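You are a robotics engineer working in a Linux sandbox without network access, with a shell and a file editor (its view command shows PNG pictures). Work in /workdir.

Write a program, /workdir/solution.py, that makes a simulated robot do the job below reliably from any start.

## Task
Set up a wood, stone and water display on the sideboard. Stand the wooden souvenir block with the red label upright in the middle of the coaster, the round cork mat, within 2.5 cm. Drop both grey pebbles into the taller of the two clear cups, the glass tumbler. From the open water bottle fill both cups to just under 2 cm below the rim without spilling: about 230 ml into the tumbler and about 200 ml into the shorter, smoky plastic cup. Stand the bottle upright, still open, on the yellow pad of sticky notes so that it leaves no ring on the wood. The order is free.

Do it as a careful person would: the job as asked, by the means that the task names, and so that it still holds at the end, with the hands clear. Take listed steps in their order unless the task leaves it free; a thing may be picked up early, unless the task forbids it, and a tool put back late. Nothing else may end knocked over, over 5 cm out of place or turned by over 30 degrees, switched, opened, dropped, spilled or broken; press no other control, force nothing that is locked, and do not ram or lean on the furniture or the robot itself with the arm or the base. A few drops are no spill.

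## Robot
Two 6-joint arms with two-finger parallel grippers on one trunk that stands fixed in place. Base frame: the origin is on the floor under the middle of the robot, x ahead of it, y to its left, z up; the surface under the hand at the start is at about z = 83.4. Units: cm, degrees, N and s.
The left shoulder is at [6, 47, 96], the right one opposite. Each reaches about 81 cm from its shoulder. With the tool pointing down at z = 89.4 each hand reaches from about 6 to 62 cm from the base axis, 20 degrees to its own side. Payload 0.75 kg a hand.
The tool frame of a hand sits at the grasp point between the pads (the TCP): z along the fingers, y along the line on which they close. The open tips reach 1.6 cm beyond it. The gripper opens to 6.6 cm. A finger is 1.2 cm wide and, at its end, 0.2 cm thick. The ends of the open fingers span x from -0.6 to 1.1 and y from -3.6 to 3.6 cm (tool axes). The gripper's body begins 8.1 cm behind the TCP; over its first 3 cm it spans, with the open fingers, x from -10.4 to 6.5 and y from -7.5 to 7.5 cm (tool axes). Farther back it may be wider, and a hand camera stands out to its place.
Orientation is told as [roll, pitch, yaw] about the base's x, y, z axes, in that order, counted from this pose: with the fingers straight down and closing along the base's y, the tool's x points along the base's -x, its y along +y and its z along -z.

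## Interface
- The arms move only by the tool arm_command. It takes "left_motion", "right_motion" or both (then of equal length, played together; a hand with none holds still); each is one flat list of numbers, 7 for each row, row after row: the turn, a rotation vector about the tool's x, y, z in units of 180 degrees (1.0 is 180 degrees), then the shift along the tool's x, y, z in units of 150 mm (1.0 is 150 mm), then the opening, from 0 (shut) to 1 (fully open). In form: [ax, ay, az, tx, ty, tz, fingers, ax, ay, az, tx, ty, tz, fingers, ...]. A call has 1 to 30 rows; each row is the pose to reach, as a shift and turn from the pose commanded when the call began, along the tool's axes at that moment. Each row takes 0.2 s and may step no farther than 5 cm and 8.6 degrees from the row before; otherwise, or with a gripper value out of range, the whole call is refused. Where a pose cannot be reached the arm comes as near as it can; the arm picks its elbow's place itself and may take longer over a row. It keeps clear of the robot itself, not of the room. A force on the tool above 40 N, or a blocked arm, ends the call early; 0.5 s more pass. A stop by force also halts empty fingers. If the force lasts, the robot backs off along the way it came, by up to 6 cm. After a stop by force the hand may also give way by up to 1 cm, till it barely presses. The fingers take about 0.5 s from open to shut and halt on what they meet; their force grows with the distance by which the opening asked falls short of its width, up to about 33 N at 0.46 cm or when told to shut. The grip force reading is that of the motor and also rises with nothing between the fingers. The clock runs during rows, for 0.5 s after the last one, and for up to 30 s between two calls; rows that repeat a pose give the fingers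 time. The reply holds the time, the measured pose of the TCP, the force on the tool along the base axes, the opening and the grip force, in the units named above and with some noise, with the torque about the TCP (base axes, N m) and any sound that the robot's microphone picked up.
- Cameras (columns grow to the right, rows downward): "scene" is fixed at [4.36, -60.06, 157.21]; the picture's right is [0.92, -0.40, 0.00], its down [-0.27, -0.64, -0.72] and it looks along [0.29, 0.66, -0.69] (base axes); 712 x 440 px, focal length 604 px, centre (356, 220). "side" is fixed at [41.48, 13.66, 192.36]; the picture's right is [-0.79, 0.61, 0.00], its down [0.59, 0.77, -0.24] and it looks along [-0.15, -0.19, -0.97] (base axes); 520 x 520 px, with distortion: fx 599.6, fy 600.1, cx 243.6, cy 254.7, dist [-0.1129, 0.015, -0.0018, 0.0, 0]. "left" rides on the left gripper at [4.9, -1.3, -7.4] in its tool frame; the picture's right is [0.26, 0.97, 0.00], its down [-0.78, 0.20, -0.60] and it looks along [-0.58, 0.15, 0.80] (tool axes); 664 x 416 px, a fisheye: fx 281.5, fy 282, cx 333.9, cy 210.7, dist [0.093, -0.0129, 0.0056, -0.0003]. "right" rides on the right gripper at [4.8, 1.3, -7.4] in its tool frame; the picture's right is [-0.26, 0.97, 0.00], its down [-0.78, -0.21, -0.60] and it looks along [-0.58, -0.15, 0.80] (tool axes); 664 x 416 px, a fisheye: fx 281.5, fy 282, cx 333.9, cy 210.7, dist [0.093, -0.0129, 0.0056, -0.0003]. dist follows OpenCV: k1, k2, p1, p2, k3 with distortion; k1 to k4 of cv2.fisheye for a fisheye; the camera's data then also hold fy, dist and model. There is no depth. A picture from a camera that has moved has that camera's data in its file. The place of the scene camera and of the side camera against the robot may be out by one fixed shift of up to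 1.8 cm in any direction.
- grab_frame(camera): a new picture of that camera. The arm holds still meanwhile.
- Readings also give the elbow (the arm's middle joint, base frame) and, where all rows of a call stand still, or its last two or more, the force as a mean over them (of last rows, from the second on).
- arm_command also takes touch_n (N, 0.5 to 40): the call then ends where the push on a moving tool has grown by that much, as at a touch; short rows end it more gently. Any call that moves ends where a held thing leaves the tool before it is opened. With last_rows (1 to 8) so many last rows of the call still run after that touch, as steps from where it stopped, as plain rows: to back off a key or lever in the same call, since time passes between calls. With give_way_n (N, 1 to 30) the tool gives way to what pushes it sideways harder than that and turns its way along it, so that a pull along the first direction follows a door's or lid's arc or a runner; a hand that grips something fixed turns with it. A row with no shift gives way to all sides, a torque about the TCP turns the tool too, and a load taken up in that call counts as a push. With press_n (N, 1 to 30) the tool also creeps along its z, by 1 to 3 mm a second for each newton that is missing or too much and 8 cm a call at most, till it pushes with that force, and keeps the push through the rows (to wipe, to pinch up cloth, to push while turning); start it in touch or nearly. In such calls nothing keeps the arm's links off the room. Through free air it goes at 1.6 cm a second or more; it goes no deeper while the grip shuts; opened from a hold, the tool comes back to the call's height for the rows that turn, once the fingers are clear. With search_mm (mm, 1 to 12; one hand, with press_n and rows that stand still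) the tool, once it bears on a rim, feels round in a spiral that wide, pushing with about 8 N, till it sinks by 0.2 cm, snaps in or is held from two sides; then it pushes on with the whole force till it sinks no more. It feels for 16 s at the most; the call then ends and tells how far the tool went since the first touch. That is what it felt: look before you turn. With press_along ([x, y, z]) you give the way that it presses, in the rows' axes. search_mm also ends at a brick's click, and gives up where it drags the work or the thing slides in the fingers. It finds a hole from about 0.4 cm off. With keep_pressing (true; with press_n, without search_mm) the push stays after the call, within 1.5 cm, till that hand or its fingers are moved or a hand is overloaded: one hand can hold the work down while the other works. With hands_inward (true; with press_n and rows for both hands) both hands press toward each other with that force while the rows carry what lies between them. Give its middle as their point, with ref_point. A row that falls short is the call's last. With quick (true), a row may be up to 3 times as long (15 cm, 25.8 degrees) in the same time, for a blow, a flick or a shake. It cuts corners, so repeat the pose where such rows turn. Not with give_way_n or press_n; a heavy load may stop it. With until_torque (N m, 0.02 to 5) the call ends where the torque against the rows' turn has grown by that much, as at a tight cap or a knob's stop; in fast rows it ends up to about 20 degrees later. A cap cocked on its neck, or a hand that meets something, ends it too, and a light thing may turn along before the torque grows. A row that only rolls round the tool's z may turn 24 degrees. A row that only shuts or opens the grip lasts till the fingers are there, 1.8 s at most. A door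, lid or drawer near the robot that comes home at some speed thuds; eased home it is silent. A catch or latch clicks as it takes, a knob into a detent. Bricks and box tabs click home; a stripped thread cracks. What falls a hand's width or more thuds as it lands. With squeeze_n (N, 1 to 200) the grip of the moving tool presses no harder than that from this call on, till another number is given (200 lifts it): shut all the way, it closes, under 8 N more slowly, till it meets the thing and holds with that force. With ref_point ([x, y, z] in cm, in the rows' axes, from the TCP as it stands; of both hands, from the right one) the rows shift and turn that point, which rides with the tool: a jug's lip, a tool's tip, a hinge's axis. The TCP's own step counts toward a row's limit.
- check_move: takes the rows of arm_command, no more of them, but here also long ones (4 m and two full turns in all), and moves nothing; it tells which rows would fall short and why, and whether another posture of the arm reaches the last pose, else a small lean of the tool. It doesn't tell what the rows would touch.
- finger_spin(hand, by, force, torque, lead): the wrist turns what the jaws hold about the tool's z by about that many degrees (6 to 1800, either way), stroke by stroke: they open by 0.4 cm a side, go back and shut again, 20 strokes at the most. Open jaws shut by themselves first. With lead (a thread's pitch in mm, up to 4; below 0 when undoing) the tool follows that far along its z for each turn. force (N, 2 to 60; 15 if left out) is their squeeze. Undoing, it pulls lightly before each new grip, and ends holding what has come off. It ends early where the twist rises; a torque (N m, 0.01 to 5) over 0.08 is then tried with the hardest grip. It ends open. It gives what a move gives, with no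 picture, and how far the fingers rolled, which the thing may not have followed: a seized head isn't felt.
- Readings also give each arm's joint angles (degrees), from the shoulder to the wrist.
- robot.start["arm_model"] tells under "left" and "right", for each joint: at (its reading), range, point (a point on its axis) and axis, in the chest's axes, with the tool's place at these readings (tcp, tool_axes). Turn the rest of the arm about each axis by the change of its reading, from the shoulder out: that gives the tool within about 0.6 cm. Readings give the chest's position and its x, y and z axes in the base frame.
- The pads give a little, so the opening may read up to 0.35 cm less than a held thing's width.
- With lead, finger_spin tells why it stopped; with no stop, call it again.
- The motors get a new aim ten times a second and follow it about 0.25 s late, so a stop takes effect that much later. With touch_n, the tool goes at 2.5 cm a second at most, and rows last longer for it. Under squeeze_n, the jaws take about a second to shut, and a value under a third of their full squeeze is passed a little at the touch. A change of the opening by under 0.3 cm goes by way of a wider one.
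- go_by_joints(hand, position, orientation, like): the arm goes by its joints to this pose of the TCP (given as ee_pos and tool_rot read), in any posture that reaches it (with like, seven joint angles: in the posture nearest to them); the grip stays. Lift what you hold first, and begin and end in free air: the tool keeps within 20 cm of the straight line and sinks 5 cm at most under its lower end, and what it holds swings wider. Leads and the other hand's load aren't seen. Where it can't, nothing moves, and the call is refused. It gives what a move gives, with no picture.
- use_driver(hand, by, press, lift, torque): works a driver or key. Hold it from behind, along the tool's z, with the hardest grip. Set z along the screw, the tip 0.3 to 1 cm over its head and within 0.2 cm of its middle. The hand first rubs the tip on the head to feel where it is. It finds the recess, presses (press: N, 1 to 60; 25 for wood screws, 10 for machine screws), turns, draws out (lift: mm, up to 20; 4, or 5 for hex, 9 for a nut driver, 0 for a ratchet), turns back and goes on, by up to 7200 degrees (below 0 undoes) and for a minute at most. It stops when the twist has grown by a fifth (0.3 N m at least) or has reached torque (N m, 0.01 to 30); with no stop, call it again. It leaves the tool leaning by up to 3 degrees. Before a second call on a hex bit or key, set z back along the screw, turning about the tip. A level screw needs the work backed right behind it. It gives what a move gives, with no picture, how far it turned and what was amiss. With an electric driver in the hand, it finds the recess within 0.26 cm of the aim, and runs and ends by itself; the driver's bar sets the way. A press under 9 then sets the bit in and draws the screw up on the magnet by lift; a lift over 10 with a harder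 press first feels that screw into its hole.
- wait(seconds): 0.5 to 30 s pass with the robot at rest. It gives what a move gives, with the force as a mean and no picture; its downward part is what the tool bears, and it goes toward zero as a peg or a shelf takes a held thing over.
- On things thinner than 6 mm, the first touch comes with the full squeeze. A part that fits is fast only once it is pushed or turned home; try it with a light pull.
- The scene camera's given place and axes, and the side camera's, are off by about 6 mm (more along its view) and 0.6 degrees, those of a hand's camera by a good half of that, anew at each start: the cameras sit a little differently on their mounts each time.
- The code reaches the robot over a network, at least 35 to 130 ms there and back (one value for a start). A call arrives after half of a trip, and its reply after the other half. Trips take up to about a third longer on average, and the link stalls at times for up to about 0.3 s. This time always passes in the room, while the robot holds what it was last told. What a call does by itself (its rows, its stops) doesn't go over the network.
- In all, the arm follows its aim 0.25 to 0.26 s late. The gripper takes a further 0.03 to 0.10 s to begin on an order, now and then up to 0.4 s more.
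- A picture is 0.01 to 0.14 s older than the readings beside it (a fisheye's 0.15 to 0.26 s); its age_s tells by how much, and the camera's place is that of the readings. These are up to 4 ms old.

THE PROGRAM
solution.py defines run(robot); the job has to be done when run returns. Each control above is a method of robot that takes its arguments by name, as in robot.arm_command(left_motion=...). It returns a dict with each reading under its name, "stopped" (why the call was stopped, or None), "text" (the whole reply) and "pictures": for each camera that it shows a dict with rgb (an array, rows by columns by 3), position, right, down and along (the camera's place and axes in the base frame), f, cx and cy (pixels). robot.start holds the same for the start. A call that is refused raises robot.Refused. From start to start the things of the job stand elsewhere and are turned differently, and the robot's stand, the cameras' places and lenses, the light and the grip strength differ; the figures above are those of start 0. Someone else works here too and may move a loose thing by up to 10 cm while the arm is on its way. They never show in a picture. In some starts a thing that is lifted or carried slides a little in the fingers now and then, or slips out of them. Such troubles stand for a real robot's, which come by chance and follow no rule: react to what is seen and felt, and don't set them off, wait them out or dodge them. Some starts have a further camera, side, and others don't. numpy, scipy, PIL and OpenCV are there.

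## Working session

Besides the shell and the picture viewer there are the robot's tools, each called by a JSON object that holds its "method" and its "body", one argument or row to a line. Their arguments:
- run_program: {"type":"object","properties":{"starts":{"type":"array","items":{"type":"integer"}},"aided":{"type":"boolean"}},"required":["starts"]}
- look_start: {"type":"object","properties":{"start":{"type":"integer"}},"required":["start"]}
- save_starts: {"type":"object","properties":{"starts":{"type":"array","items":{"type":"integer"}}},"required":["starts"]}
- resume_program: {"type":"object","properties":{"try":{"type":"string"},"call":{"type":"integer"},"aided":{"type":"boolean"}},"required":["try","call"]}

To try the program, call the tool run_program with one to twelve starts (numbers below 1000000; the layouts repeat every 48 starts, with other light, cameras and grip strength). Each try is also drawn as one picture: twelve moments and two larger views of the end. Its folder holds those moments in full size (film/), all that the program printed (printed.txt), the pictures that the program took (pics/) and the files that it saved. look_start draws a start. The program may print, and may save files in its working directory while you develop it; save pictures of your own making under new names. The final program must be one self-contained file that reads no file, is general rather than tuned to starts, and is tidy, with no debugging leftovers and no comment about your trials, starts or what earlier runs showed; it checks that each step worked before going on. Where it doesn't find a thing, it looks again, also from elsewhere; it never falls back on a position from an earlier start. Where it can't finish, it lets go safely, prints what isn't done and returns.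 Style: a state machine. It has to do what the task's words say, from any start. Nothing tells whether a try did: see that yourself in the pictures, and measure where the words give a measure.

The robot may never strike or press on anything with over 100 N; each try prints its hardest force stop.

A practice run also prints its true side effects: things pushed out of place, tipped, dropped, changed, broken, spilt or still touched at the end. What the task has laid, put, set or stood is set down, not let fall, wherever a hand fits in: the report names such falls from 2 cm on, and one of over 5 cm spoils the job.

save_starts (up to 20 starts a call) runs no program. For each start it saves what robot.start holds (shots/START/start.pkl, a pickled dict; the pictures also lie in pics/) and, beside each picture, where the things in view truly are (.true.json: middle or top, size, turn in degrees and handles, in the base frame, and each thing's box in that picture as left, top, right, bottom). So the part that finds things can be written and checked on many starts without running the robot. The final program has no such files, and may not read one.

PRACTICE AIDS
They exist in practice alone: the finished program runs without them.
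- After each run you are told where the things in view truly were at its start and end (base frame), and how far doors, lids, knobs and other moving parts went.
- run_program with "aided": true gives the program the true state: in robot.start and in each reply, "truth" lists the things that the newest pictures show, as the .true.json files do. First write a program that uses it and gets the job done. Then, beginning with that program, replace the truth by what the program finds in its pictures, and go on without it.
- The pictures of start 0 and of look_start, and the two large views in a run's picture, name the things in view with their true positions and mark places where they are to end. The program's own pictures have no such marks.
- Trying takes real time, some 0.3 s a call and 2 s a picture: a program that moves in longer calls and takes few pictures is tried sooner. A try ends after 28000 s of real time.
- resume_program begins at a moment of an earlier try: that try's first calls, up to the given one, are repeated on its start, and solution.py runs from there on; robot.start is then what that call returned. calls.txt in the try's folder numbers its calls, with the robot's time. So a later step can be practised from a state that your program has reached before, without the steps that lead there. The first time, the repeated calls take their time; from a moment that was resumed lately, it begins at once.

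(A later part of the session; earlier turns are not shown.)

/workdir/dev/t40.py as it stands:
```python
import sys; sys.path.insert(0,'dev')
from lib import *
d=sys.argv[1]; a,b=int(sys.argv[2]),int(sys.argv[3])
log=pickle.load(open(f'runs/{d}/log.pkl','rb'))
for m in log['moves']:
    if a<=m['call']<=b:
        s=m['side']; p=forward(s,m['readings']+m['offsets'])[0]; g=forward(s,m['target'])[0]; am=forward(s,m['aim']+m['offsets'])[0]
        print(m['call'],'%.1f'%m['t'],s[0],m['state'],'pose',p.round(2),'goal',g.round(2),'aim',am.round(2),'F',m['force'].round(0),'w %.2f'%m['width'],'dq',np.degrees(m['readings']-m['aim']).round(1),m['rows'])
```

{"method": "run_program", "body": {
  "starts": [179,180,181,182,183,184,185,186],
  "aided": true
}}

```text
start 179: the program ran to its end; ended at 414 s after 314 calls; force stops 0; side effects: none; picture: runs/028_start179/film.png
truly, at the start (base frame, cm): wooden souvenir block middle [32.6, -2.9, 89.7], turned -90.0 degrees; coaster top [33.9, 11.1, 84.0], turned -122.0 degrees; pebble middle [34.4, -36.4, 84.1], turned 124.0 degrees; tumbler middle [35.1, -17.8, 88.0], turned -179.0 degrees; pebble middle [32.9, -27.0, 84.1], turned -125.0 degrees; water bottle middle [50.2, -34.4, 94.1], turned -88.0 degrees; clear pen cup middle [53.6, -12.0, 87.2], turned -99.0 degrees; sticky notes middle [51.9, -25.7, 83.9], turned 176.0 degrees; model ship middle [45.3, 63.0, 103.6], turned -90.0 degrees; forest picture block middle [39.5, 54.7, 87.4], turned -90.0 degrees; right light bar button middle [52.2, -54.3, 95.6], slid to -0.0 (shut 0.0, open 0.3); lid middle [47.0, -45.8, 84.1], turned -90.0 degrees; keepsake chest lid middle [50.4, 14.0, 95.4], turned to -0.0 degrees (shut 0.0, open 92.0);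 camera middle [48.5, 9.6, 101.1], turned -90.0 degrees
truly, at the end (base frame, cm): wooden souvenir block middle [34.2, 11.5, 90.3], turned -75.0 degrees; coaster top [34.0, 11.1, 84.0], turned -122.0 degrees; pebble middle [35.5, -18.4, 85.3], turned 40.0 degrees; tumbler middle [35.0, -17.8, 88.0], turned -177.0 degrees; pebble middle [33.4, -16.7, 85.3], turned 22.0 degrees; water bottle middle [51.4, -25.9, 95.1], turned -80.0 degrees; clear pen cup middle [53.6, -12.0, 87.2], turned -99.0 degrees; sticky notes middle [51.9, -25.7, 83.9], turned 176.0 degrees; model ship middle [45.3, 63.0, 103.6], turned -90.0 degrees; right light bar button middle [52.2, -54.3, 95.6], slid to -0.0 (shut 0.0, open 0.3); forest picture block middle [39.5, 54.7, 87.4], turned -90.0 degrees; lid middle [47.0, -45.8, 84.1], turned -90.0 degrees
truly, parts that move: right light bar button slides from 0 (shut) to 3 (open) mm: -0 at the start, -0 to -0 on the way, -0 at the end; keepsake chest lid turns from 0 (shut) to 92 (open) degrees: -0 at the start, -0 to -0 on the way, -0 at the end; keepsake chest drawer slides from 0 (shut) to 90 (open) mm: 0 at the start, 0 to 0 on the way, 0 at the end; sideboard drawer slides from 0 (shut) to 195 (open) mm: 0 at the start, 0 to 0 on the way, 0 at the end

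start 180: the program ran to its end; ended at 524 s after 385 calls; force stops 0; side effects: none; picture: runs/028_start180/film.png
truly, at the start (base frame, cm): wooden souvenir block middle [37.5, -7.9, 89.7], turned -90.0 degrees; coaster top [31.6, 8.9, 84.0], turned -34.0 degrees; pebble middle [34.0, -27.9, 84.1], turned -126.0 degrees; tumbler middle [35.9, -19.3, 88.0], turned -93.0 degrees; pebble middle [39.6, -28.2, 84.1], turned -43.0 degrees; water bottle middle [39.9, -35.1, 94.1], turned 7.0 degrees; clear pen cup middle [48.9, -18.2, 87.2], turned -66.0 degrees; sticky notes middle [53.1, -33.1, 83.9], turned 39.0 degrees; model ship middle [45.3, 63.0, 103.6], turned -90.0 degrees; forest picture block middle [39.5, 54.7, 87.4], turned -90.0 degrees; right light bar button middle [52.2, -54.3, 95.6], slid to -0.0 (shut 0.0, open 0.3); lid middle [47.0, -47.3, 84.1], turned -90.0 degrees; brass trophy middle [50.0, -3.2, 93.1], turned -90.0 degrees; keepsake chest lid middle [50.4, 12.5, 95.4], turned to -0.0 degrees (shut 0.0, open 92.0)
truly, at the end (base frame, cm): wooden souvenir block middle [31.7, 8.4, 90.3], turned -89.0 degrees; coaster top [31.6, 8.9, 84.0], turned -33.0 degrees; pebble middle [34.6, -19.4, 85.7], turned -164.0 degrees; tumbler middle [35.9, -19.3, 88.0], turned -93.0 degrees; pebble middle [36.5, -19.2, 85.3], turned -30.0 degrees; water bottle middle [52.8, -33.0, 95.1], turned 4.0 degrees; clear pen cup middle [48.9, -18.2, 87.2], turned -66.0 degrees; sticky notes middle [53.1, -33.1, 83.9], turned 39.0 degrees; model ship middle [45.3, 63.0, 103.6], turned -90.0 degrees; right light bar button middle [52.2, -54.3, 95.6], slid to -0.0 (shut 0.0, open 0.3); forest picture block middle [39.5, 54.7, 87.4],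 turned -90.0 degrees; lid middle [47.0, -47.3, 84.1], turned -90.0 degrees
truly, parts that move: right light bar button slides from 0 (shut) to 3 (open) mm: -0 at the start, -0 to -0 on the way, -0 at the end; keepsake chest lid turns from 0 (shut) to 92 (open) degrees: -0 at the start, -0 to -0 on the way, -0 at the end; keepsake chest drawer slides from 0 (shut) to 90 (open) mm: 0 at the start, 0 to 0 on the way, 0 at the end; sideboard drawer slides from 0 (shut) to 195 (open) mm: 0 at the start, 0 to 0 on the way, 0 at the end

start 181: the program ran to its end; ended at 477 s after 365 calls; force stops 0; side effects: none; picture: runs/028_start181/film.png
truly, at the start (base frame, cm): wooden souvenir block middle [28.9, 3.2, 89.7], turned -90.0 degrees; coaster top [31.8, 22.6, 84.0], turned -173.0 degrees; pebble middle [32.2, -15.5, 84.1], turned -130.0 degrees; tumbler middle [38.7, -6.2, 88.0], turned -112.0 degrees; pebble middle [30.0, -23.0, 84.1], turned -3.0 degrees; water bottle middle [38.2, -24.4, 94.1], turned 40.0 degrees; clear pen cup middle [51.5, -10.2, 87.2], turned -84.0 degrees; sticky notes middle [49.0, -28.2, 83.9], turned 74.0 degrees; camera middle [44.4, 19.4, 101.1], turned -90.0 degrees; brass trophy middle [45.9, 8.1, 93.1], turned -90.0 degrees; keepsake chest lid middle [46.3, 23.8, 95.4], turned to -0.0 degrees (shut 0.0, open 92.0); coaster middle [31.8, 22.6, 83.7], turned -173.0 degrees; lid middle [42.9, -36.0, 84.1], turned -90.0 degrees; keepsake chest middle [46.6, 23.8, 89.0], turned -90.0 degrees; keepsake chest drawer middle [44.5, 23.8, 85.7], slid to 0.0 (shut 0.0, open 9.0); right light bar button middle [52.2, -49.3, 95.6], slid to -0.0 (shut 0.0, open 0.3)
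truly, at the end (base frame, cm): wooden souvenir block middle [32.6, 22.2, 90.3], turned -59.0 degrees; coaster top [31.8, 22.5, 84.0], turned -173.0 degrees; pebble middle [38.2, -5.9, 85.3], turned -69.0 degrees; tumbler middle [38.7, -6.2, 88.0], turned -112.0 degrees; pebble middle [39.7, -3.9, 85.6], turned 123.0 degrees; water bottle middle [49.0, -28.1, 95.1], turned 35.0 degrees; clear pen cup middle [51.5, -10.2, 87.2], turned -84.0 degrees; sticky notes middle [49.0, -28.2, 83.9], turned 74.0 degrees; right light bar button middle [52.2, -49.3, 95.6], slid to -0.0 (shut 0.0, open 0.3); model ship middle [45.2, 68.0, 103.6], turned -90.0 degrees; forest picture block middle [39.5, 59.7, 87.4], turned -90.0 degrees; lid middle [42.9, -36.0, 84.1], turned -90.0 degrees; camera middle [44.4, 19.4, 101.1], turned -90.0 degrees; keepsake chest lid middle [46.3, 23.8, 95.4], turned to -0.0 degrees (shut 0.0, open 92.0); coaster middle [31.8, 22.5, 83.7], turned -173.0 degrees; keepsake chest middle [46.6, 23.8, 89.0], turned -90.0 degrees
truly, parts that move: keepsake chest lid turns from 0 (shut) to 92 (open) degrees: -0 at the start, -0 to -0 on the way, -0 at the end; keepsake chest drawer slides from 0 (shut) to 90 (open) mm: 0 at the start, 0 to 0 on the way, 0 at the end; right light bar button slides from 0 (shut) to 3 (open) mm: -0 at the start, -0 to -0 on the way, -0 at the end; sideboard drawer slides from 0 (shut) to 195 (open) mm: 0 at the start, 0 to 0 on the way, 0 at the end
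Trouble: the right arm stopped: stopped in row 4 (right hand): the held thing left the tool; the commanded pose is now the measured one.

start 182: the program ran to its end; ended at 425 s after 323 calls; force stops 0; side effects: none; picture: runs/028_start182/film.png
truly, at the start (base frame, cm): wooden souvenir block middle [29.0, 9.0, 89.7], turned -90.0 degrees; coaster top [33.2, 31.9, 84.0], turned -74.0 degrees; pebble middle [36.8, -19.5, 84.1], turned 91.0 degrees; tumbler middle [31.7, -7.4, 88.0], turned -150.0 degrees; pebble middle [45.0, -20.6, 84.1], turned -16.0 degrees; water bottle middle [37.5, -25.9, 94.1], turned -92.0 degrees; clear pen cup middle [50.2, -0.7, 87.2], turned 85.0 degrees; sticky notes middle [53.4, -22.6, 83.9], turned -110.0 degrees; camera middle [48.5, 22.5, 101.1], turned -90.0 degrees; brass trophy middle [50.0, 11.2, 93.1], turned -90.0 degrees; keepsake chest lid middle [50.4, 26.9, 95.4], turned to -0.0 degrees (shut 0.0, open 92.0); lid middle [47.0, -32.9, 84.1], turned -90.0 degrees; coaster middle [33.2, 31.9, 83.7], turned -74.0 degrees; keepsake chest middle [50.7, 26.9, 89.0], turned -90.0 degrees; keepsake chest drawer middle [48.6, 26.9, 85.7], slid to 0.0 (shut 0.0, open 9.0); sideboard drawer middle [39.1, 15.8, 73.6], slid to 0.0 (shut 0.0, open 19.5)
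truly, at the end (base frame, cm): wooden souvenir block middle [32.5, 31.3, 90.3], turned -89.0 degrees; coaster top [33.3, 31.8, 84.0], turned -74.0 degrees; pebble middle [31.1, -5.6, 85.3], turned -45.0 degrees; tumbler middle [31.7, -7.4, 88.0], turned -150.0 degrees; water bottle middle [52.5, -22.7, 95.1], turned -98.0 degrees; clear pen cup middle [50.2, -0.7, 87.2], turned 85.0 degrees; sticky notes middle [53.4, -22.6, 83.9], turned -109.0 degrees; right light bar button middle [52.2, -49.3, 95.6], slid to -0.0 (shut 0.0, open 0.3); model ship middle [45.2, 68.0, 103.6], turned -90.0 degrees; coaster middle [33.3, 31.8, 83.7], turned -74.0 degrees; forest picture block middle [39.5, 59.7, 87.4], turned -90.0 degrees; camera middle [48.5, 22.5, 101.1], turned -90.0 degrees; keepsake chest lid middle [50.4, 26.9, 95.4], turned to -0.0 degrees (shut 0.0, open 92.0); lid middle [47.0, -32.9, 84.1], turned -90.0 degrees; keepsake chest middle [50.7, 26.9, 89.0], turned -90.0 degrees; keepsake chest drawer middle [48.6, 26.9, 85.7], slid to 0.0 (shut 0.0, open 9.0)
truly, parts that move: keepsake chest lid turns from 0 (shut) to 92 (open) degrees: -0 at the start, -0 to -0 on the way, -0 at the end; keepsake chest drawer slides from 0 (shut) to 90 (open) mm: 0 at the start, 0 to 0 on the way, 0 at the end; sideboard drawer slides from 0 (shut) to 195 (open) mm: 0 at the start, 0 to 0 on the way, 0 at the end; right light bar button slides from 0 (shut) to 3 (open) mm: -0 at the start, -0 to -0 on the way, -0 at the end

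start 183: the program ran to its end; ended at 463 s after 355 calls; force stops 0; side effects: none; picture: runs/028_start183/film.png
truly, at the start (base frame, cm): wooden souvenir block middle [37.1, 2.3, 89.7], turned -90.0 degrees; coaster top [31.7, 15.6, 84.0], turned -81.0 degrees; pebble middle [36.7, -21.4, 84.1], turned 88.0 degrees; tumbler middle [33.5, -10.1, 88.0], turned 9.0 degrees; pebble middle [46.9, -22.6, 84.1], turned 170.0 degrees; water bottle middle [39.6, -31.3, 94.1], turned -144.0 degrees; clear pen cup middle [55.3, -11.2, 87.2], turned 103.0 degrees; sticky notes middle [52.0, -32.6, 83.9], turned -71.0 degrees; model ship middle [45.3, 68.0, 103.6], turned -90.0 degrees; forest picture block middle [39.5, 59.7, 87.4], turned -90.0 degrees; lid middle [47.0, -41.6, 84.1], turned -90.0 degrees; right light bar button middle [52.2, -49.3, 95.6], slid to -0.0 (shut 0.0, open 0.3); keepsake chest lid middle [50.4, 18.2, 95.4], turned to -0.0 degrees (shut 0.0, open 92.0); brass trophy middle [50.0, 2.5, 93.1], turned -90.0 degrees; camera middle [48.5, 13.8, 101.1], turned -90.0 degrees
truly, at the end (base frame, cm): wooden souvenir block middle [31.8, 15.1, 90.3], turned -90.0 degrees; coaster top [31.7, 15.6, 84.0], turned -81.0 degrees; pebble middle [32.0, -15.4, 85.3], turned 92.0 degrees; tumbler middle [32.2, -15.5, 88.0], turned 11.0 degrees; pebble middle [30.0, -15.1, 85.3], turned -5.0 degrees; water bottle middle [52.4, -33.5, 95.1], turned -158.0 degrees; clear pen cup middle [55.3, -11.2, 87.2], turned 103.0 degrees; sticky notes middle [52.0, -32.6, 83.9], turned -71.0 degrees; right light bar button middle [52.2, -49.3, 95.6], slid to -0.0 (shut 0.0, open 0.3); model ship middle [45.3, 68.0, 103.6], turned -90.0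 degrees; forest picture block middle [39.5, 59.7, 87.4], turned -90.0 degrees; lid middle [47.0, -41.6, 84.1], turned -90.0 degrees; keepsake chest lid middle [50.4, 18.2, 95.4], turned to -0.0 degrees (shut 0.0, open 92.0); camera middle [48.5, 13.8, 101.1], turned -90.0 degrees; coaster middle [31.7, 15.6, 83.7], turned -81.0 degrees
truly, parts that move: right light bar button slides from 0 (shut) to 3 (open) mm: -0 at the start, -0 to -0 on the way, -0 at the end; keepsake chest lid turns from 0 (shut) to 92 (open) degrees: -0 at the start, -0 to -0 on the way, -0 at the end; keepsake chest drawer slides from 0 (shut) to 90 (open) mm: 0 at the start, 0 to 0 on the way, 0 at the end; sideboard drawer slides from 0 (shut) to 195 (open) mm: 0 at the start, 0 to 0 on the way, 0 at the end
Trouble: the tumbler is not where it was.
Trouble: the cup is not where it was.

start 184: the program ran to its end; ended at 427 s after 334 calls; force stops 0; side effects: none; picture: runs/028_start184/film.png
truly, at the start (base frame, cm): wooden souvenir block middle [40.2, -1.6, 89.7], turned -90.0 degrees; coaster top [35.7, 24.0, 84.0], turned -151.0 degrees; pebble middle [38.3, -21.3, 84.1], turned 110.0 degrees; tumbler middle [30.4, -9.8, 88.0], turned -149.0 degrees; pebble middle [37.2, -27.7, 84.1], turned 126.0 degrees; water bottle middle [40.7, -37.4, 94.1], turned 20.0 degrees; clear pen cup middle [49.7, -13.5, 87.2], turned 91.0 degrees; sticky notes middle [46.9, -23.1, 83.9], turned -89.0 degrees; model ship middle [45.3, 63.0, 103.6], turned -90.0 degrees; forest picture block middle [39.5, 54.7, 87.4], turned -90.0 degrees; coaster middle [35.7, 24.0, 83.7], turned -151.0 degrees; lid middle [49.7, -41.0, 84.1], turned -90.0 degrees; keepsake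 chest lid middle [53.2, 18.8, 95.4], turned to -0.0 degrees (shut 0.0, open 92.0); brass trophy middle [52.7, 3.1, 93.1], turned -90.0 degrees; camera middle [51.3, 14.4, 101.1], turned -90.0 degrees; right light bar button middle [52.2, -54.3, 95.6], slid to -0.0 (shut 0.0, open 0.3)
truly, at the end (base frame, cm): wooden souvenir block middle [36.0, 23.2, 90.3], turned -90.0 degrees; coaster top [35.8, 23.9, 84.0], turned -151.0 degrees; pebble middle [29.6, -11.2, 85.5], turned 155.0 degrees; tumbler middle [30.4, -9.8, 88.0], turned -150.0 degrees; pebble middle [30.4, -9.3, 85.3], turned 157.0 degrees; water bottle middle [46.7, -23.4, 95.1], turned 27.0 degrees; clear pen cup middle [49.7, -13.5, 87.2], turned 91.0 degrees; sticky notes middle [46.9, -23.1, 83.9], turned -89.0 degrees; model ship middle [45.3, 63.0, 103.6], turned -90.0 degrees; right light bar button middle [52.2, -54.3, 95.6], slid to -0.0 (shut 0.0, open 0.3); forest picture block middle [39.5, 54.7, 87.4], turned -90.0 degrees; coaster middle [35.8, 23.9, 83.7], turned -151.0 degrees; lid middle [49.7, -41.0, 84.1], turned -90.0 degrees; keepsake chest lid middle [53.2, 18.8, 95.4], turned to -0.0 degrees (shut 0.0, open 92.0); camera middle [51.3, 14.4, 101.1], turned -90.0 degrees
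truly, parts that move: keepsake chest lid turns from 0 (shut) to 92 (open) degrees: -0 at the start, -0 to -0 on the way, -0 at the end; right light bar button slides from 0 (shut) to 3 (open) mm: -0 at the start, -0 to -0 on the way, -0 at the end; keepsake chest drawer slides from 0 (shut) to 90 (open) mm: 0 at the start, 0 to 0 on the way, 0 at the end; sideboard drawer slides from 0 (shut) to 195 (open) mm: 0 at the start, 0 to 0 on the way, 0 at the end

start 185: the program ran to its end; ended at 421 s after 324 calls; force stops 0; side effects: none; picture: runs/028_start185/film.png
truly, at the start (base frame, cm): wooden souvenir block middle [34.8, 6.4, 89.7], turned -90.0 degrees; coaster top [35.7, 29.2, 84.0], turned 36.0 degrees; pebble middle [35.0, -26.9, 84.1], turned 25.0 degrees; tumbler middle [31.4, -6.3, 88.0], turned 157.0 degrees; pebble middle [43.4, -14.8, 84.1], turned 171.0 degrees; water bottle middle [35.9, -34.4, 94.1], turned 7.0 degrees; clear pen cup middle [45.7, -1.5, 87.2], turned -27.0 degrees; sticky notes middle [53.1, -19.8, 83.9], turned 47.0 degrees; camera middle [48.5, 19.5, 101.1], turned -90.0 degrees; brass trophy middle [50.0, 8.2, 93.1], turned -90.0 degrees; keepsake chest lid middle [50.4, 23.9, 95.4], turned to -0.0 degrees (shut 0.0, open 92.0); lid middle [47.0, -35.9, 84.1], turned -90.0 degrees; coaster middle [35.7, 29.2, 83.7], turned 36.0 degrees; keepsake chest middle [50.7, 23.9, 89.0], turned -90.0 degrees; keepsake chest drawer middle [48.6, 23.9, 85.7], slid to 0.0 (shut 0.0, open 9.0); sideboard drawer middle [39.1, 10.8, 73.6], slid to 0.0 (shut 0.0, open 19.5)
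truly, at the end (base frame, cm): wooden souvenir block middle [36.1, 28.3, 90.3], turned -91.0 degrees; coaster top [35.9, 29.2, 84.0], turned 35.0 degrees; pebble middle [30.9, -4.6, 85.5], turned 4.0 degrees; tumbler middle [31.4, -6.3, 88.0], turned 157.0 degrees; pebble middle [31.4, -6.6, 85.3], turned -172.0 degrees; water bottle middle [52.9, -20.0, 95.1], turned 7.0 degrees; clear pen cup middle [45.7, -1.5, 87.2], turned -27.0 degrees; sticky notes middle [53.1, -19.8, 83.9], turned 47.0 degrees; model ship middle [45.3, 63.0, 103.6], turned -90.0 degrees; forest picture block middle [39.5, 54.7, 87.4], turned -90.0 degrees; right light bar button middle [52.2, -54.3, 95.6], slid to -0.0 (shut 0.0, open 0.3); coaster middle [35.9, 29.2, 83.7], turned 35.0 degrees; camera middle [48.5, 19.5, 101.1], turned -90.0 degrees; keepsake chest lid middle [50.4, 23.9, 95.4], turned to -0.0 degrees (shut 0.0, open 92.0); lid middle [47.0, -35.9, 84.1], turned -90.0 degrees; keepsake chest middle [50.7, 23.9, 89.0], turned -90.0 degrees
truly, parts that move: keepsake chest lid turns from 0 (shut) to 92 (open) degrees: -0 at the start, -0 to -0 on the way, -0 at the end; keepsake chest drawer slides from 0 (shut) to 90 (open) mm: 0 at the start, 0 to 0 on the way, 0 at the end; sideboard drawer slides from 0 (shut) to 195 (open) mm: 0 at the start, 0 to 0 on the way, 0 at the end; right light bar button slides from 0 (shut) to 3 (open) mm: -0 at the start, -0 to -0 on the way, -0 at the end

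start 186: the program ran to its end; ended at 490 s after 373 calls; force stops 0; side effects: none; picture: runs/028_start186/film.png
truly, at the start (base frame, cm): wooden souvenir block middle [30.7, -3.1, 89.7], turned -90.0 degrees; coaster top [32.0, 13.6, 84.0], turned -66.0 degrees; pebble middle [30.3, -25.8, 84.1], turned -81.0 degrees; tumbler middle [30.3, -18.0, 88.0], turned -90.0 degrees; pebble middle [29.1, -31.1, 84.1], turned -156.0 degrees; water bottle middle [36.7, -33.1, 94.1], turned -83.0 degrees; clear pen cup middle [50.2, -27.2, 87.2], turned -34.0 degrees; sticky notes middle [52.0, -39.0, 83.9], turned -79.0 degrees; model ship middle [45.3, 58.0, 103.6], turned -90.0 degrees; forest picture block middle [39.5, 49.7, 87.4], turned -90.0 degrees; lid middle [43.3, -46.0, 84.1], turned -90.0 degrees; right light bar button middle [52.2, -59.3, 95.6], slid to -0.0 (shut 0.0, open 0.3); keepsake chest lid middle [46.8, 13.8, 95.4], turned to -0.0 degrees (shut 0.0, open 92.0); camera middle [44.9, 9.4, 101.1], turned -90.0 degrees; brass trophy middle [46.3, -1.9, 93.1], turned -90.0 degrees
truly, at the end (base frame, cm): wooden souvenir block middle [31.6, 12.8, 90.3], turned -105.0 degrees; coaster top [32.0, 13.7, 84.0], turned -66.0 degrees; pebble middle [31.9, -18.5, 85.3], turned -41.0 degrees; tumbler middle [30.2, -17.7, 88.0], turned -85.0 degrees; pebble middle [28.6, -17.4, 85.3], turned 97.0 degrees; water bottle middle [51.7, -39.3, 95.1], turned -97.0 degrees; clear pen cup middle [50.2, -27.2, 87.2], turned -34.0 degrees; sticky notes middle [52.0, -39.0, 83.9], turned -79.0 degrees; model ship middle [45.3, 58.0, 103.6], turned -90.0 degrees; forest picture block middle [39.5, 49.7, 87.4], turned -90.0 degrees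; right light bar button middle [52.2, -59.3, 95.6], slid to -0.0 (shut 0.0, open 0.3); lid middle [43.3, -46.0, 84.1], turned -90.0 degrees; keepsake chest lid middle [46.8, 13.8, 95.4], turned to -0.0 degrees (shut 0.0, open 92.0); camera middle [44.9, 9.4, 101.1], turned -90.0 degrees
truly, parts that move: right light bar button slides from 0 (shut) to 3 (open) mm: -0 at the start, -0 to -0 on the way, -0 at the end; keepsake chest lid turns from 0 (shut) to 92 (open) degrees: -0 at the start, -0 to -0 on the way, -0 at the end; keepsake chest drawer slides from 0 (shut) to 90 (open) mm: 0 at the start, 0 to 0 on the way, 0 at the end; sideboard drawer slides from 0 (shut) to 195 (open) mm: 0 at the start, 0 to 0 on the way, 0 at the end
Trouble: the pebble 1 is not where it was.
Trouble: the pebble 2 is not where it was.
```

```bash
cd /workdir; for d in runs/028_*; do echo $d $(grep calm $d/dev.txt | awk '{printf "%s ", $9}'); grep -E '!!|TRUTH MOVED' $d/dev.txt | grep -v 'MOVED pebble\|MOVED wooden\|MOVED water' | cut -c1-150; done; echo; awk '$1>=74 && $1<=200' runs/028_start186/dev.txt | grep -v shift | cut -c1-170
```

```text
runs/028_start179 6.05 7.30 4.65 5.55
runs/028_start180 6.50 7.25 4.80 5.50
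runs/028_start181 6.45 7.15 7.25 4.50 5.85
 95 153.6 !! Trouble: the right arm stopped: stopped in row 4 (right hand): the held thing left the tool; the commanded pose is now the measured one.
runs/028_start182 6.25 7.45 4.45 5.65
runs/028_start183 5.80 7.45 4.60 5.55
 80 127.5    TRUTH MOVED tumbler [33.5, -10.1, 88.0] -> [32.2, -15.5, 88.0] tilt 0
101 152.7 !! Trouble: the tumbler is not where it was.
254 334.7 !! Trouble: the cup is not where it was.
runs/028_start184 6.20 7.30 4.40 5.85
runs/028_start185 6.50 7.25 4.65 5.65
runs/028_start186 6.00 7.30 4.45 5.35 5.50
 84 130.6 !! Trouble: the pebble 1 is not where it was.
135 200.4 !! Trouble: the pebble 2 is not where it was.
185 269.8    TRUTH MOVED tumbler [30.3, -18.0, 88.0] -> [30.2, -17.7, 88.0] tilt 0

 75 110.3    spot block v15 right range 33 scores [0.41 0.46 0.45 0.41 0.43] err [-1.64 -0.15  0.33] yaw -12 tilt 0.7
 75 110.3    spot block v16 left range 34 scores [0.56 0.51 0.41 0.56 0.46] err [ 0.2  -0.21 -0.19] yaw -15 tilt 0.5
 75 110.3    refind block [15, 16]  0.57[32.2 13.3 -0.3] 0.57[32.  13.1 -0.3] 0.51[32.5 14.1 -0.3]; 0.59[32.1 13.5 -0.3] 0.59[32.  13.4 -0.3] 0.58[32.1 13.3 -0.3]; -> [32
 75 110.3    spot block v15 right range 33 scores [0.41 0.46 0.45 0.41 0.43] err [-1.64 -0.15  0.33] yaw -12 tilt 0.7
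 75 110.3    spot coaster v15 right range 33 scores [0.61 0.61 0.58 0.61 0.62] err [ 0.42 -0.43  0.19] yaw -0 tilt 0.0
 75 110.3    spot block v16 left range 34 scores [0.56 0.51 0.41 0.56 0.46] err [ 0.2  -0.21 -0.19] yaw -15 tilt 0.5
 75 110.3    spot coaster v16 left range 34 scores [0.41 0.41 0.41 0.41 0.41] err [-0.   -0.08  0.06] yaw -0 tilt 0.2
 75 110.3 == pick_pebble pebble 1
 75 110.3    choice grasp the pebble cost 4.3 [-60.  80. 180.] q [ 45.  -7. 125. -11.  65. -70.]
 80 127.1    spot pebble 1 v17 right range 18 scores [0.47 0.37 0.39 0.4  0.14] err [ 0.42  0.04 -0.07] yaw 180 tilt 0.0
 84 130.6    spot pebble 1 v18 right range 13 scores [0.02 0.36 0.35 0.4  0.36] NONE
 84 130.6 !! Trouble: the pebble 1 is not where it was.
 84 130.6 == recover pebble 1
 88 137.1    choice look at the pebble 1 cost 0.3 [75. 70. 30.] q [ -3. -35. 130.  20.  81. -81.]
 91 141.1    choice look at the pebble 1 cost 0.9 [-15.  70.  30.] q [ 73. -24. 123. -20.  82.  91.]
 94 146.4    spot pebble 1 v19 right range 30 scores [0.64 0.71 0.71 0.64 0.71] err [ 0.39 -0.16 -0.07] yaw -120 tilt 0.2
 94 146.4    spot pebble 1 v20 right range 31 scores [0.6  0.75 0.72 0.6  0.6 ] err [-0.17 -0.26 -0.  ] yaw 121 tilt 0.1
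 94 146.4    refind pebble 1 [19, 20]  0.67[ 29.2 -31.4   2.1] 0.29[ 27.9 -36.6   2.1] 0.28[ 41.4 -31.8   0. ]; -> [ 29.22 -31.36   2.09] True truth [ 29.1 -31.1  83.4]
 94 146.4 == pick_pebble pebble 1
 94 146.4    choice grasp the pebble cost 7.0 [52.5 42.   0. ] q [  -7.  -34.  167. -110.  -43.   68.]
100 154.5    spot pebble 1 v21 right range 17 scores [0.59 0.7  0.52 0.52 0.69] err [ 0.85  0.14 -0.19] yaw -120 tilt 0.2
104 158.1    spot pebble 1 v22 right range 12 scores [0.63 0.55 0.62 0.64 0.62] err [ 0.54 -0.11 -0.02] yaw -120 tilt 0.0
114 167.2    touch_down right err [0.35 0.13 0.06] 0.8deg F [-2. -2. -2.] w 4.66 above [0.35 0.13 0.1 ]
116 171.8    grasp right err [0.5  0.02 0.1 ] 0.5deg F [ 4. -1.  4.] w 2.13
117 173.6 == drop_pebble pebble 1
117 173.6    choice reach into the tumbler cost 1.5 [120.  70.   0.] q [  36.    1.  103. -159.  -74.   90.]
120 178.7    spot tumbler v23 right range 23 scores [0.28 0.58 0.56 0.47 0.57] err [ 0.4   0.11 -0.01] yaw 0 tilt 0.2
124 182.4    spot tumbler v24 right range 19 scores [0.62 0.62 0.37 0.43 0.3 ] err [0.35 0.14 0.1 ] yaw 0 tilt 0.5
126 185.4    release right err [-0.06  0.11 -0.09] 0.2deg F [-0. -1.  2.] w 3.14
127 187.6 == check_pebble pebble 1
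129 188.3    TRUTH MOVED pebble2.0 [31.0, -18.8, 94.0] -> [29.1, -17.7, 85.3] tilt 164
129 188.3    spot tumbler v25 right range 22 scores [0.23 0.6  0.6  0.61 0.6 ] err [ 0.36  0.17 -0.01] yaw 0 tilt 0.5
129 188.3    inside v25 2
129 188.3 == pick_pebble pebble 2
129 188.3    choice grasp the pebble cost 4.8 [97.5 90.   0. ] q [ 42.  -2. 118.   0.  64. -56.]
135 200.4    spot pebble 2 v26 right range 17 scores [-0.02  0.03  0.15  0.03  0.05] NONE
135 200.4 !! Trouble: the pebble 2 is not where it was.
135 200.4 == recover pebble 2
137 204.8    choice look at the pebble 2 cost 0.2 [67.5 70.  30. ] q [ 16. -37. 131.  16.  74. -54.]
140 208.2    choice look at the pebble 2 cost 0.8 [-30.  70.  30.] q [ 74.  -7. 106. -19.  86. 106.]
143 213.7    spot pebble 2 v27 right range 30 scores [0.49 0.5  0.42 0.58 0.44] err [ 0.51  0.02 -0.07] yaw 90 tilt 0.1
143 213.7    spot pebble 2 v28 right range 30 scores [0.28 0.35 0.17 0.25 0.22] NONE
143 213.7    spot pebble 2 v27 right range 30 scores [ 0.    0.05  0.05  0.08 -0.01] NONE
143 213.7    spot pebble 2 v28 right range 30 scores [0.36 0.29 0.29 0.35 0.32] NONE
143 213.7    refind pebble 2 [27, 28]  0.54[ 37.  -24.3   1.6] 0.30[ 40.7 -33.    2.6]; -> [ 36.95 -24.35   1.57] False truth [ 36.4 -24.2  83.4]
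143 213.7    choice look at the pebble 2 cost 0.5 [-82.5  70.   30. ] q [ 54.  31.  54. -15. 109. 133.]
146 217.8    spot pebble 2 v27 right range 30 scores [0.46 0.56 0.53 0.46 0.56] err [ 0.43 -0.17  0.07] yaw -120 tilt 0.1
146 217.8    spot pebble 2 v28 right range 30 scores [0.18 0.31 0.27 0.29 0.27] NONE
146 217.8    spot pebble 2 v29 right range 32 scores [0.46 0.28 0.55 0.27 0.55] err [-0.09 -0.12 -0.05] yaw 120 tilt 0.1
146 217.8    refind pebble 2 [27, 28, 29]  0.49[ 36.4 -24.3   2.1] 0.29[ 35.2 -16.5   2.6]; -> [ 36.35 -24.35   2.09] True truth [ 36.4 -24.2  83.4]
146 217.8 == pick_pebble pebble 2
146 217.8    choice grasp the pebble cost 12.8 [-165.   60.    0.] q [  31.   35.   69.    8.  104. -164.]
151 233.8    spot pebble 2 v30 right range 17 scores [0.54 0.41 0.52 0.38 0.48] err [ 0.42 -0.02  0.16] yaw 120 tilt 0.1
156 238.3    spot pebble 2 v31 right range 13 scores [0.49 0.49 0.49 0.43 0.5 ] err [0.41 0.03 0.07] yaw 118 tilt 0.1
166 247.1    touch_down right err [0.06 0.15 0.55] 1.1deg F [-1. -3.  9.] w 4.57 above [0.06 0.15 0.02]
170 251.9    grasp right err [-0.08  0.18  0.15] 0.3deg F [-4. -2.  3.] w 2.64
172 254.4 == drop_pebble pebble 2
172 254.4    choice reach into the tumbler cost 0.2 [-150.   90.    0.] q [  50.    4.   96.    0.   79. -160.]
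175 258.9    spot tumbler v32 right range 25 scores [0.52 0.32 0.49 0.22 0.13] err [-0.08  0.06  0.02] yaw 0 tilt 0.6
179 263.1    spot tumbler v33 right range 20 scores [0.37 0.64 0.64 0.26 0.28] err [ 0.05  0.21 -0.08] yaw 0 tilt 0.1
182 266.9    release right err [-0.08  0.03 -0.05] 0.1deg F [-1. -3.  3.] w 3.61
183 269.1 == check_pebble pebble 2
185 269.8    TRUTH MOVED pebble3.0 [29.9, -17.7, 94.1] -> [31.9, -18.5, 85.3] tilt 0
185 269.8    TRUTH MOVED tumbler [30.3, -18.0, 88.0] -> [30.2, -17.7, 88.0] tilt 0
185 269.8    TRUTH MOVED pebble2.0 [29.1, -17.7, 85.3] -> [28.6, -17.4, 85.3] tilt 166
185 269.8    spot tumbler v34 right range 22 scores [0.18 0.48 0.4  0.23 0.51] err [-0.09  0.19  0.04] yaw 0 tilt 0.1
185 269.8    inside v34 2
185 269.8 == pick_bottle tumbler
185 269.8    choice grasp the bottle cost 0.6 -0.09 q [  52.   -3.  153. -109.   56.  150.]
190 283.0    spot bottle v35 right range 22 scores [0.63 0.63 0.57 0.52 0.51] err [-0.24 -0.24 -0.03] yaw -0 tilt 0.1
194 286.5    spot bottle v36 right range 20 scores [0.51 0.61 0.61 0.6  0.51] err [ 0.01 -0.36  0.01] yaw -0 tilt 0.4
```

```bash
cd /workdir && grep -E 'MOVED pebble|inside|refind pebble' runs/028_start182/dev.txt | cut -c1-170; echo; grep -E '==|inside|refind' runs/028_start180/dev.txt | cut -c1-190 | head -32; echo;  awk '$1>=88 && $1<=104' runs/028_start181/dev.txt | cut -c1-170
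```

```text
106 170.2    TRUTH MOVED pebble2.0 [31.8, -7.5, 94.1] -> [31.7, -7.5, 85.3] tilt 0
106 170.2    inside v21 1
143 215.8    TRUTH MOVED pebble3.0 [32.1, -7.0, 94.1] -> [31.1, -5.6, 85.3] tilt 0
143 215.8    TRUTH MOVED pebble2.0 [31.7, -7.5, 85.3] -> [31.5, -8.0, 85.3] tilt 0
143 215.8    inside v26 2

  0   0.0 == survey None
 33  32.0 == pick_block block
 46  79.1 == place_block block
 66 106.5 == check_stand block
 72 112.9    refind block [15, 16]  0.53[31.6  9.4  0. ] 0.53[31.6  9.5  0. ] 0.52[31.5  9.4  0. ]; 0.56[31.5  9.1  0. ] 0.56[31.5  9.1  0. ] 0.56[31.5  9.1  0. ]; -> [31.53  9.09  0.01] Tru
 72 112.9 == pick_pebble pebble 1
 72 112.9 == pick_bottle bottle
 97 154.7 == place_bottle bottle
120 184.9 == check_stand bottle
128 197.1    refind bottle [22, 23]  0.56[ 52.9 -32.9   0. ] 0.26[ 51.1 -32.3   0. ]; 0.70[ 52.4 -32.9   0. ]; -> [ 52.42 -32.92   0.  ] True truth [ 53.  -32.8  84.4]
128 197.1 == pick_pebble pebble 1
149 229.3 == drop_pebble pebble 1
160 245.3 == check_pebble pebble 1
162 246.2    inside v28 1
162 246.2 == pick_pebble pebble 2
183 274.9 == drop_pebble pebble 2
194 291.2 == check_pebble pebble 2
196 292.0    inside v33 1
200 295.6    inside v34 1
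209 310.4    refind pebble 2 [35, 36, 37]  0.36[ 33.3 -15.9   2.1] 0.29[ 35.6 -23.8   1.6] 0.29[ 41.4 -21.1   1.6]; -> [ 33.3  -15.87   2.09] False truth [ 36.5 -19.2  84.6]
209 310.4 == pick_bottle tumbler
235 348.7 == aim_bottle tumbler
247 369.3 == pour tumbler
283 399.3 == check_level tumbler
285 400.5 == pour tumbler
296 414.4 == check_level tumbler
298 415.4 == aim_bottle cup
309 429.3 == pour cup
337 456.1 == check_level cup
339 457.1 == pour cup
351 473.8 == check_level cup
353 474.9 == place_bottle bottle

 89 145.4    shift [0.   0.   0.85] [-0.55  0.   -0.65] err [-0.02 -0.07 -0.01] 0.4deg F [-4. -9.  3.] w 4.65
 89 145.4    touch_down right err [-0.02 -0.07 -0.01] 0.4deg F [-4. -9.  3.] w 4.65 above [-0.02 -0.07  0.49]
 90 146.2    shift [0.  0.  0.3] [-0.19 -0.   -0.23] err [-0.13 -0.12 -0.25] 0.3deg F [ -5. -10.   2.] w 4.59
 91 147.0    shift [0.  0.  0.3] [-0.19 -0.   -0.23] err [-0.17 -0.17 -0.46] 0.6deg F [-3. -7. -1.] w 4.59
 94 152.3    grasp right err [-0.15 -0.2  -0.43] 0.7deg F [ 1. -0.  0.] w 1.13
 95 152.3    TEXT stopped in row 4 (right hand): the held thing left the tool; the commanded pose is now the measured one ['stopped in row 4 (right hand): the held thing 
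 95 153.6 !! Trouble: the right arm stopped: stopped in row 4 (right hand): the held thing left the tool; the commanded pose is now the measured one.
 95 153.6 == recover pebble 1
 96 154.7    release right err [ 0.03  0.01 -0.06] 0.2deg F [-0.  1.  5.] w 2.12
 99 160.5    choice look at the pebble 1 cost 0.1 [-60.  70.  30.] q [ 66.  11.  85. -16.  96. 127.]
102 163.1    TRUTH MOVED pebble2.0 [30.0, -23.0, 84.1] -> [29.6, -22.8, 84.1] tilt 0
102 163.1    choice look at the pebble 1 cost 0.6 [22.5 70.  30. ] q [ 65. -32. 129. -14.  69.  46.]
```

```bash
cd /workdir && for d in runs/02[5-8]_*; do awk -v d=${d#runs/} '/== /{s=$4} /touch_down/{a=$NF} /grasp right/&&s=="pick_pebble"{printf "%s(%s ", $NF, a}' $d/dev.txt; done | tr -d ']' | tr ' ' '\n' | sort -n | tr '\n' ' '; echo; awk '$1>=75 && $1<=89' runs/028_start181/dev.txt | cut -c1-170 | tail -6; python dev/t40.py 028_start181 80 95 | cut -c1-150
```

```text
1.13(0.49 1.87(0.25 1.87(0.41 1.91(0.21 1.92(-0.08 1.92(0.01 1.92(0.52 1.92(0.59 1.93(-0.21 1.93(0.37 1.94(-0.36 1.94(0.17 1.94(0.21 1.94(0.49 1.95( 1.95(-0.03 1.95(-0.18 1.95(0.05 1.95(0.27 1.96(-0.16 1.96(0.17 1.96(0.34 1.96(0.36 1.96(0.39 1.97(-0.03 1.97(-0.09 1.97(-0.15 1.97(0.15 1.97(0.35 1.97(0.43 1.98(0.42 1.99(0.16 1.99(0.35 1.99(0.51 2.00(-0.11 2.00(0.09 2.01(-0.12 2.01(-0.14 2.01(0.21 2.01(0.34 2.02(0.43 2.03(-0.19 2.06(0.06 2.07( 2.07(-0.02 2.07(0.21 2.09( 2.10(-0.06 2.10(-0.14 2.13( 2.13(-0.25 2.13(-0.26 2.17( 2.18(-0.09 2.18(-0.19 2.18(0.57 2.19(0.09 2.21(0.58 2.23(0.17 2.29(-0.21 2.64(0.02 
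 76 133.5    spot pebble 1 v17 right range 18 scores [0.46 0.49 0.58 0.49 0.49] err [ 0.2  -1.19 -0.18] yaw 148 tilt 0.1
 80 137.3    spot pebble 1 v18 right range 13 scores [0.38 0.5  0.42 0.38 0.47] err [ 0.31 -1.2  -0.2 ] yaw 146 tilt 0.0
 89 145.4    shift [0.   0.   0.85] [-0.55  0.   -0.65] err [-0.02 -0.07 -0.01] 0.4deg F [-4. -9.  3.] w 4.65
 89 145.4    touch_down right err [-0.02 -0.07 -0.01] 0.4deg F [-4. -9.  3.] w 4.65 above [-0.02 -0.07  0.49]
81 138.6 r pick_pebble pose [ 29.59 -22.43  87.77] goal [ 29.55 -22.36  87.92] aim [ 29.63 -22.44  88.43] F [ 3. 11. -6.] w 4.63 dq [ 0.1  1.5 -0.4 -0
82 140.0 r pick_pebble pose [ 30.32 -23.68  86.46] goal [ 30.17 -23.85  86.2 ] aim [ 30.24 -23.91  86.71] F [ 4. 10. -1.] w 4.63 dq [ 0.   0.9 -0.8  0
83 140.7 r pick_pebble pose [ 30.25 -23.8   86.42] goal [ 30.17 -23.85  86.2 ] aim [ 30.12 -24.04  86.51] F [ 4.  8. -1.] w 4.63 dq [-0.1  0.5 -0.7  0
84 141.5 r pick_pebble pose [ 30.32 -23.87  86.28] goal [ 30.17 -23.85  85.8 ] aim [ 30.1  -24.05  86.05] F [0. 5. 4.] w 4.63 dq [-0.2 -0.1 -0.5  0.1 
85 142.2 r pick_pebble pose [ 30.42 -23.84  86.1 ] goal [ 30.17 -23.85  85.55] aim [ 30.05 -24.05  85.66] F [1. 2. 6.] w 4.63 dq [-0.3 -0.5 -0.6 -0.1 
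86 143.2 r pick_pebble pose [ 30.28 -23.93  85.61] goal [ 30.17 -23.85  85.3 ] aim [ 29.98 -24.05  85.25] F [-1. -3.  4.] w 4.63 dq [-0.3 -0.6 -0.2 -0
87 143.9 r pick_pebble pose [ 30.27 -23.96  85.5 ] goal [ 30.17 -23.85  84.9 ] aim [ 29.94 -24.03  84.76] F [-3. -5. 11.] w 4.60 dq [-0.3 -1.1 -0.2 -0
88 144.7 r pick_pebble pose [ 30.28 -23.96  85.53] goal [ 30.17 -23.85  84.65] aim [ 29.91 -24.    84.34] F [ -6. -10.  17.] w 4.60 dq [-0.2 -1.7 -0.1
89 145.4 r pick_pebble pose [ 30.15 -23.92  85.5 ] goal [ 30.17 -23.85  85.5 ] aim [ 29.91 -23.99  85.18] F [-4. -9.  3.] w 4.65 dq [-0.1 -0.5 -0.  -0
90 146.2 r pick_pebble pose [ 30.04 -23.97  85.55] goal [ 30.17 -23.85  85.8 ] aim [ 29.91 -23.99  85.48] F [ -5. -10.   2.] w 4.59 dq [-0.1 -0.1 -0. 
91 147.0 r pick_pebble pose [ 29.99 -24.02  85.64] goal [ 30.17 -23.85  86.1 ] aim [ 29.92 -23.99  85.78] F [-3. -7. -1.] w 4.59 dq [-0.1  0.2 -0.  -0
92 149.9 r pick_pebble pose [ 30.01 -24.05  85.67] goal [ 30.17 -23.85  86.1 ] aim [ 29.92 -23.99  85.78] F [-2. -1.  0.] w 1.32 dq [-0.1  0.2 -0.  -0
93 151.4 r pick_pebble pose [ 30.01 -24.05  85.67] goal [ 30.17 -23.85  86.1 ] aim [ 29.92 -23.99  85.78] F [ 1. -2.  0.] w 1.16 dq [-0.1  0.2 -0.  -0
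94 152.3 r pick_pebble pose [ 30.01 -24.05  85.67] goal [ 30.17 -23.85  86.1 ] aim [ 29.92 -23.99  85.78] F [ 1. -0.  0.] w 1.13 dq [-0.1  0.2 -0.  -0
95 153.6 r pick_pebble pose [ 29.91 -24.1   86.36] goal [ 29.91 -24.1   86.36] aim [ 29.91 -24.1   86.36] F [-0.  1.  6.] w 0.01 dq [0. 0. 0. 0. 0. 0.
```

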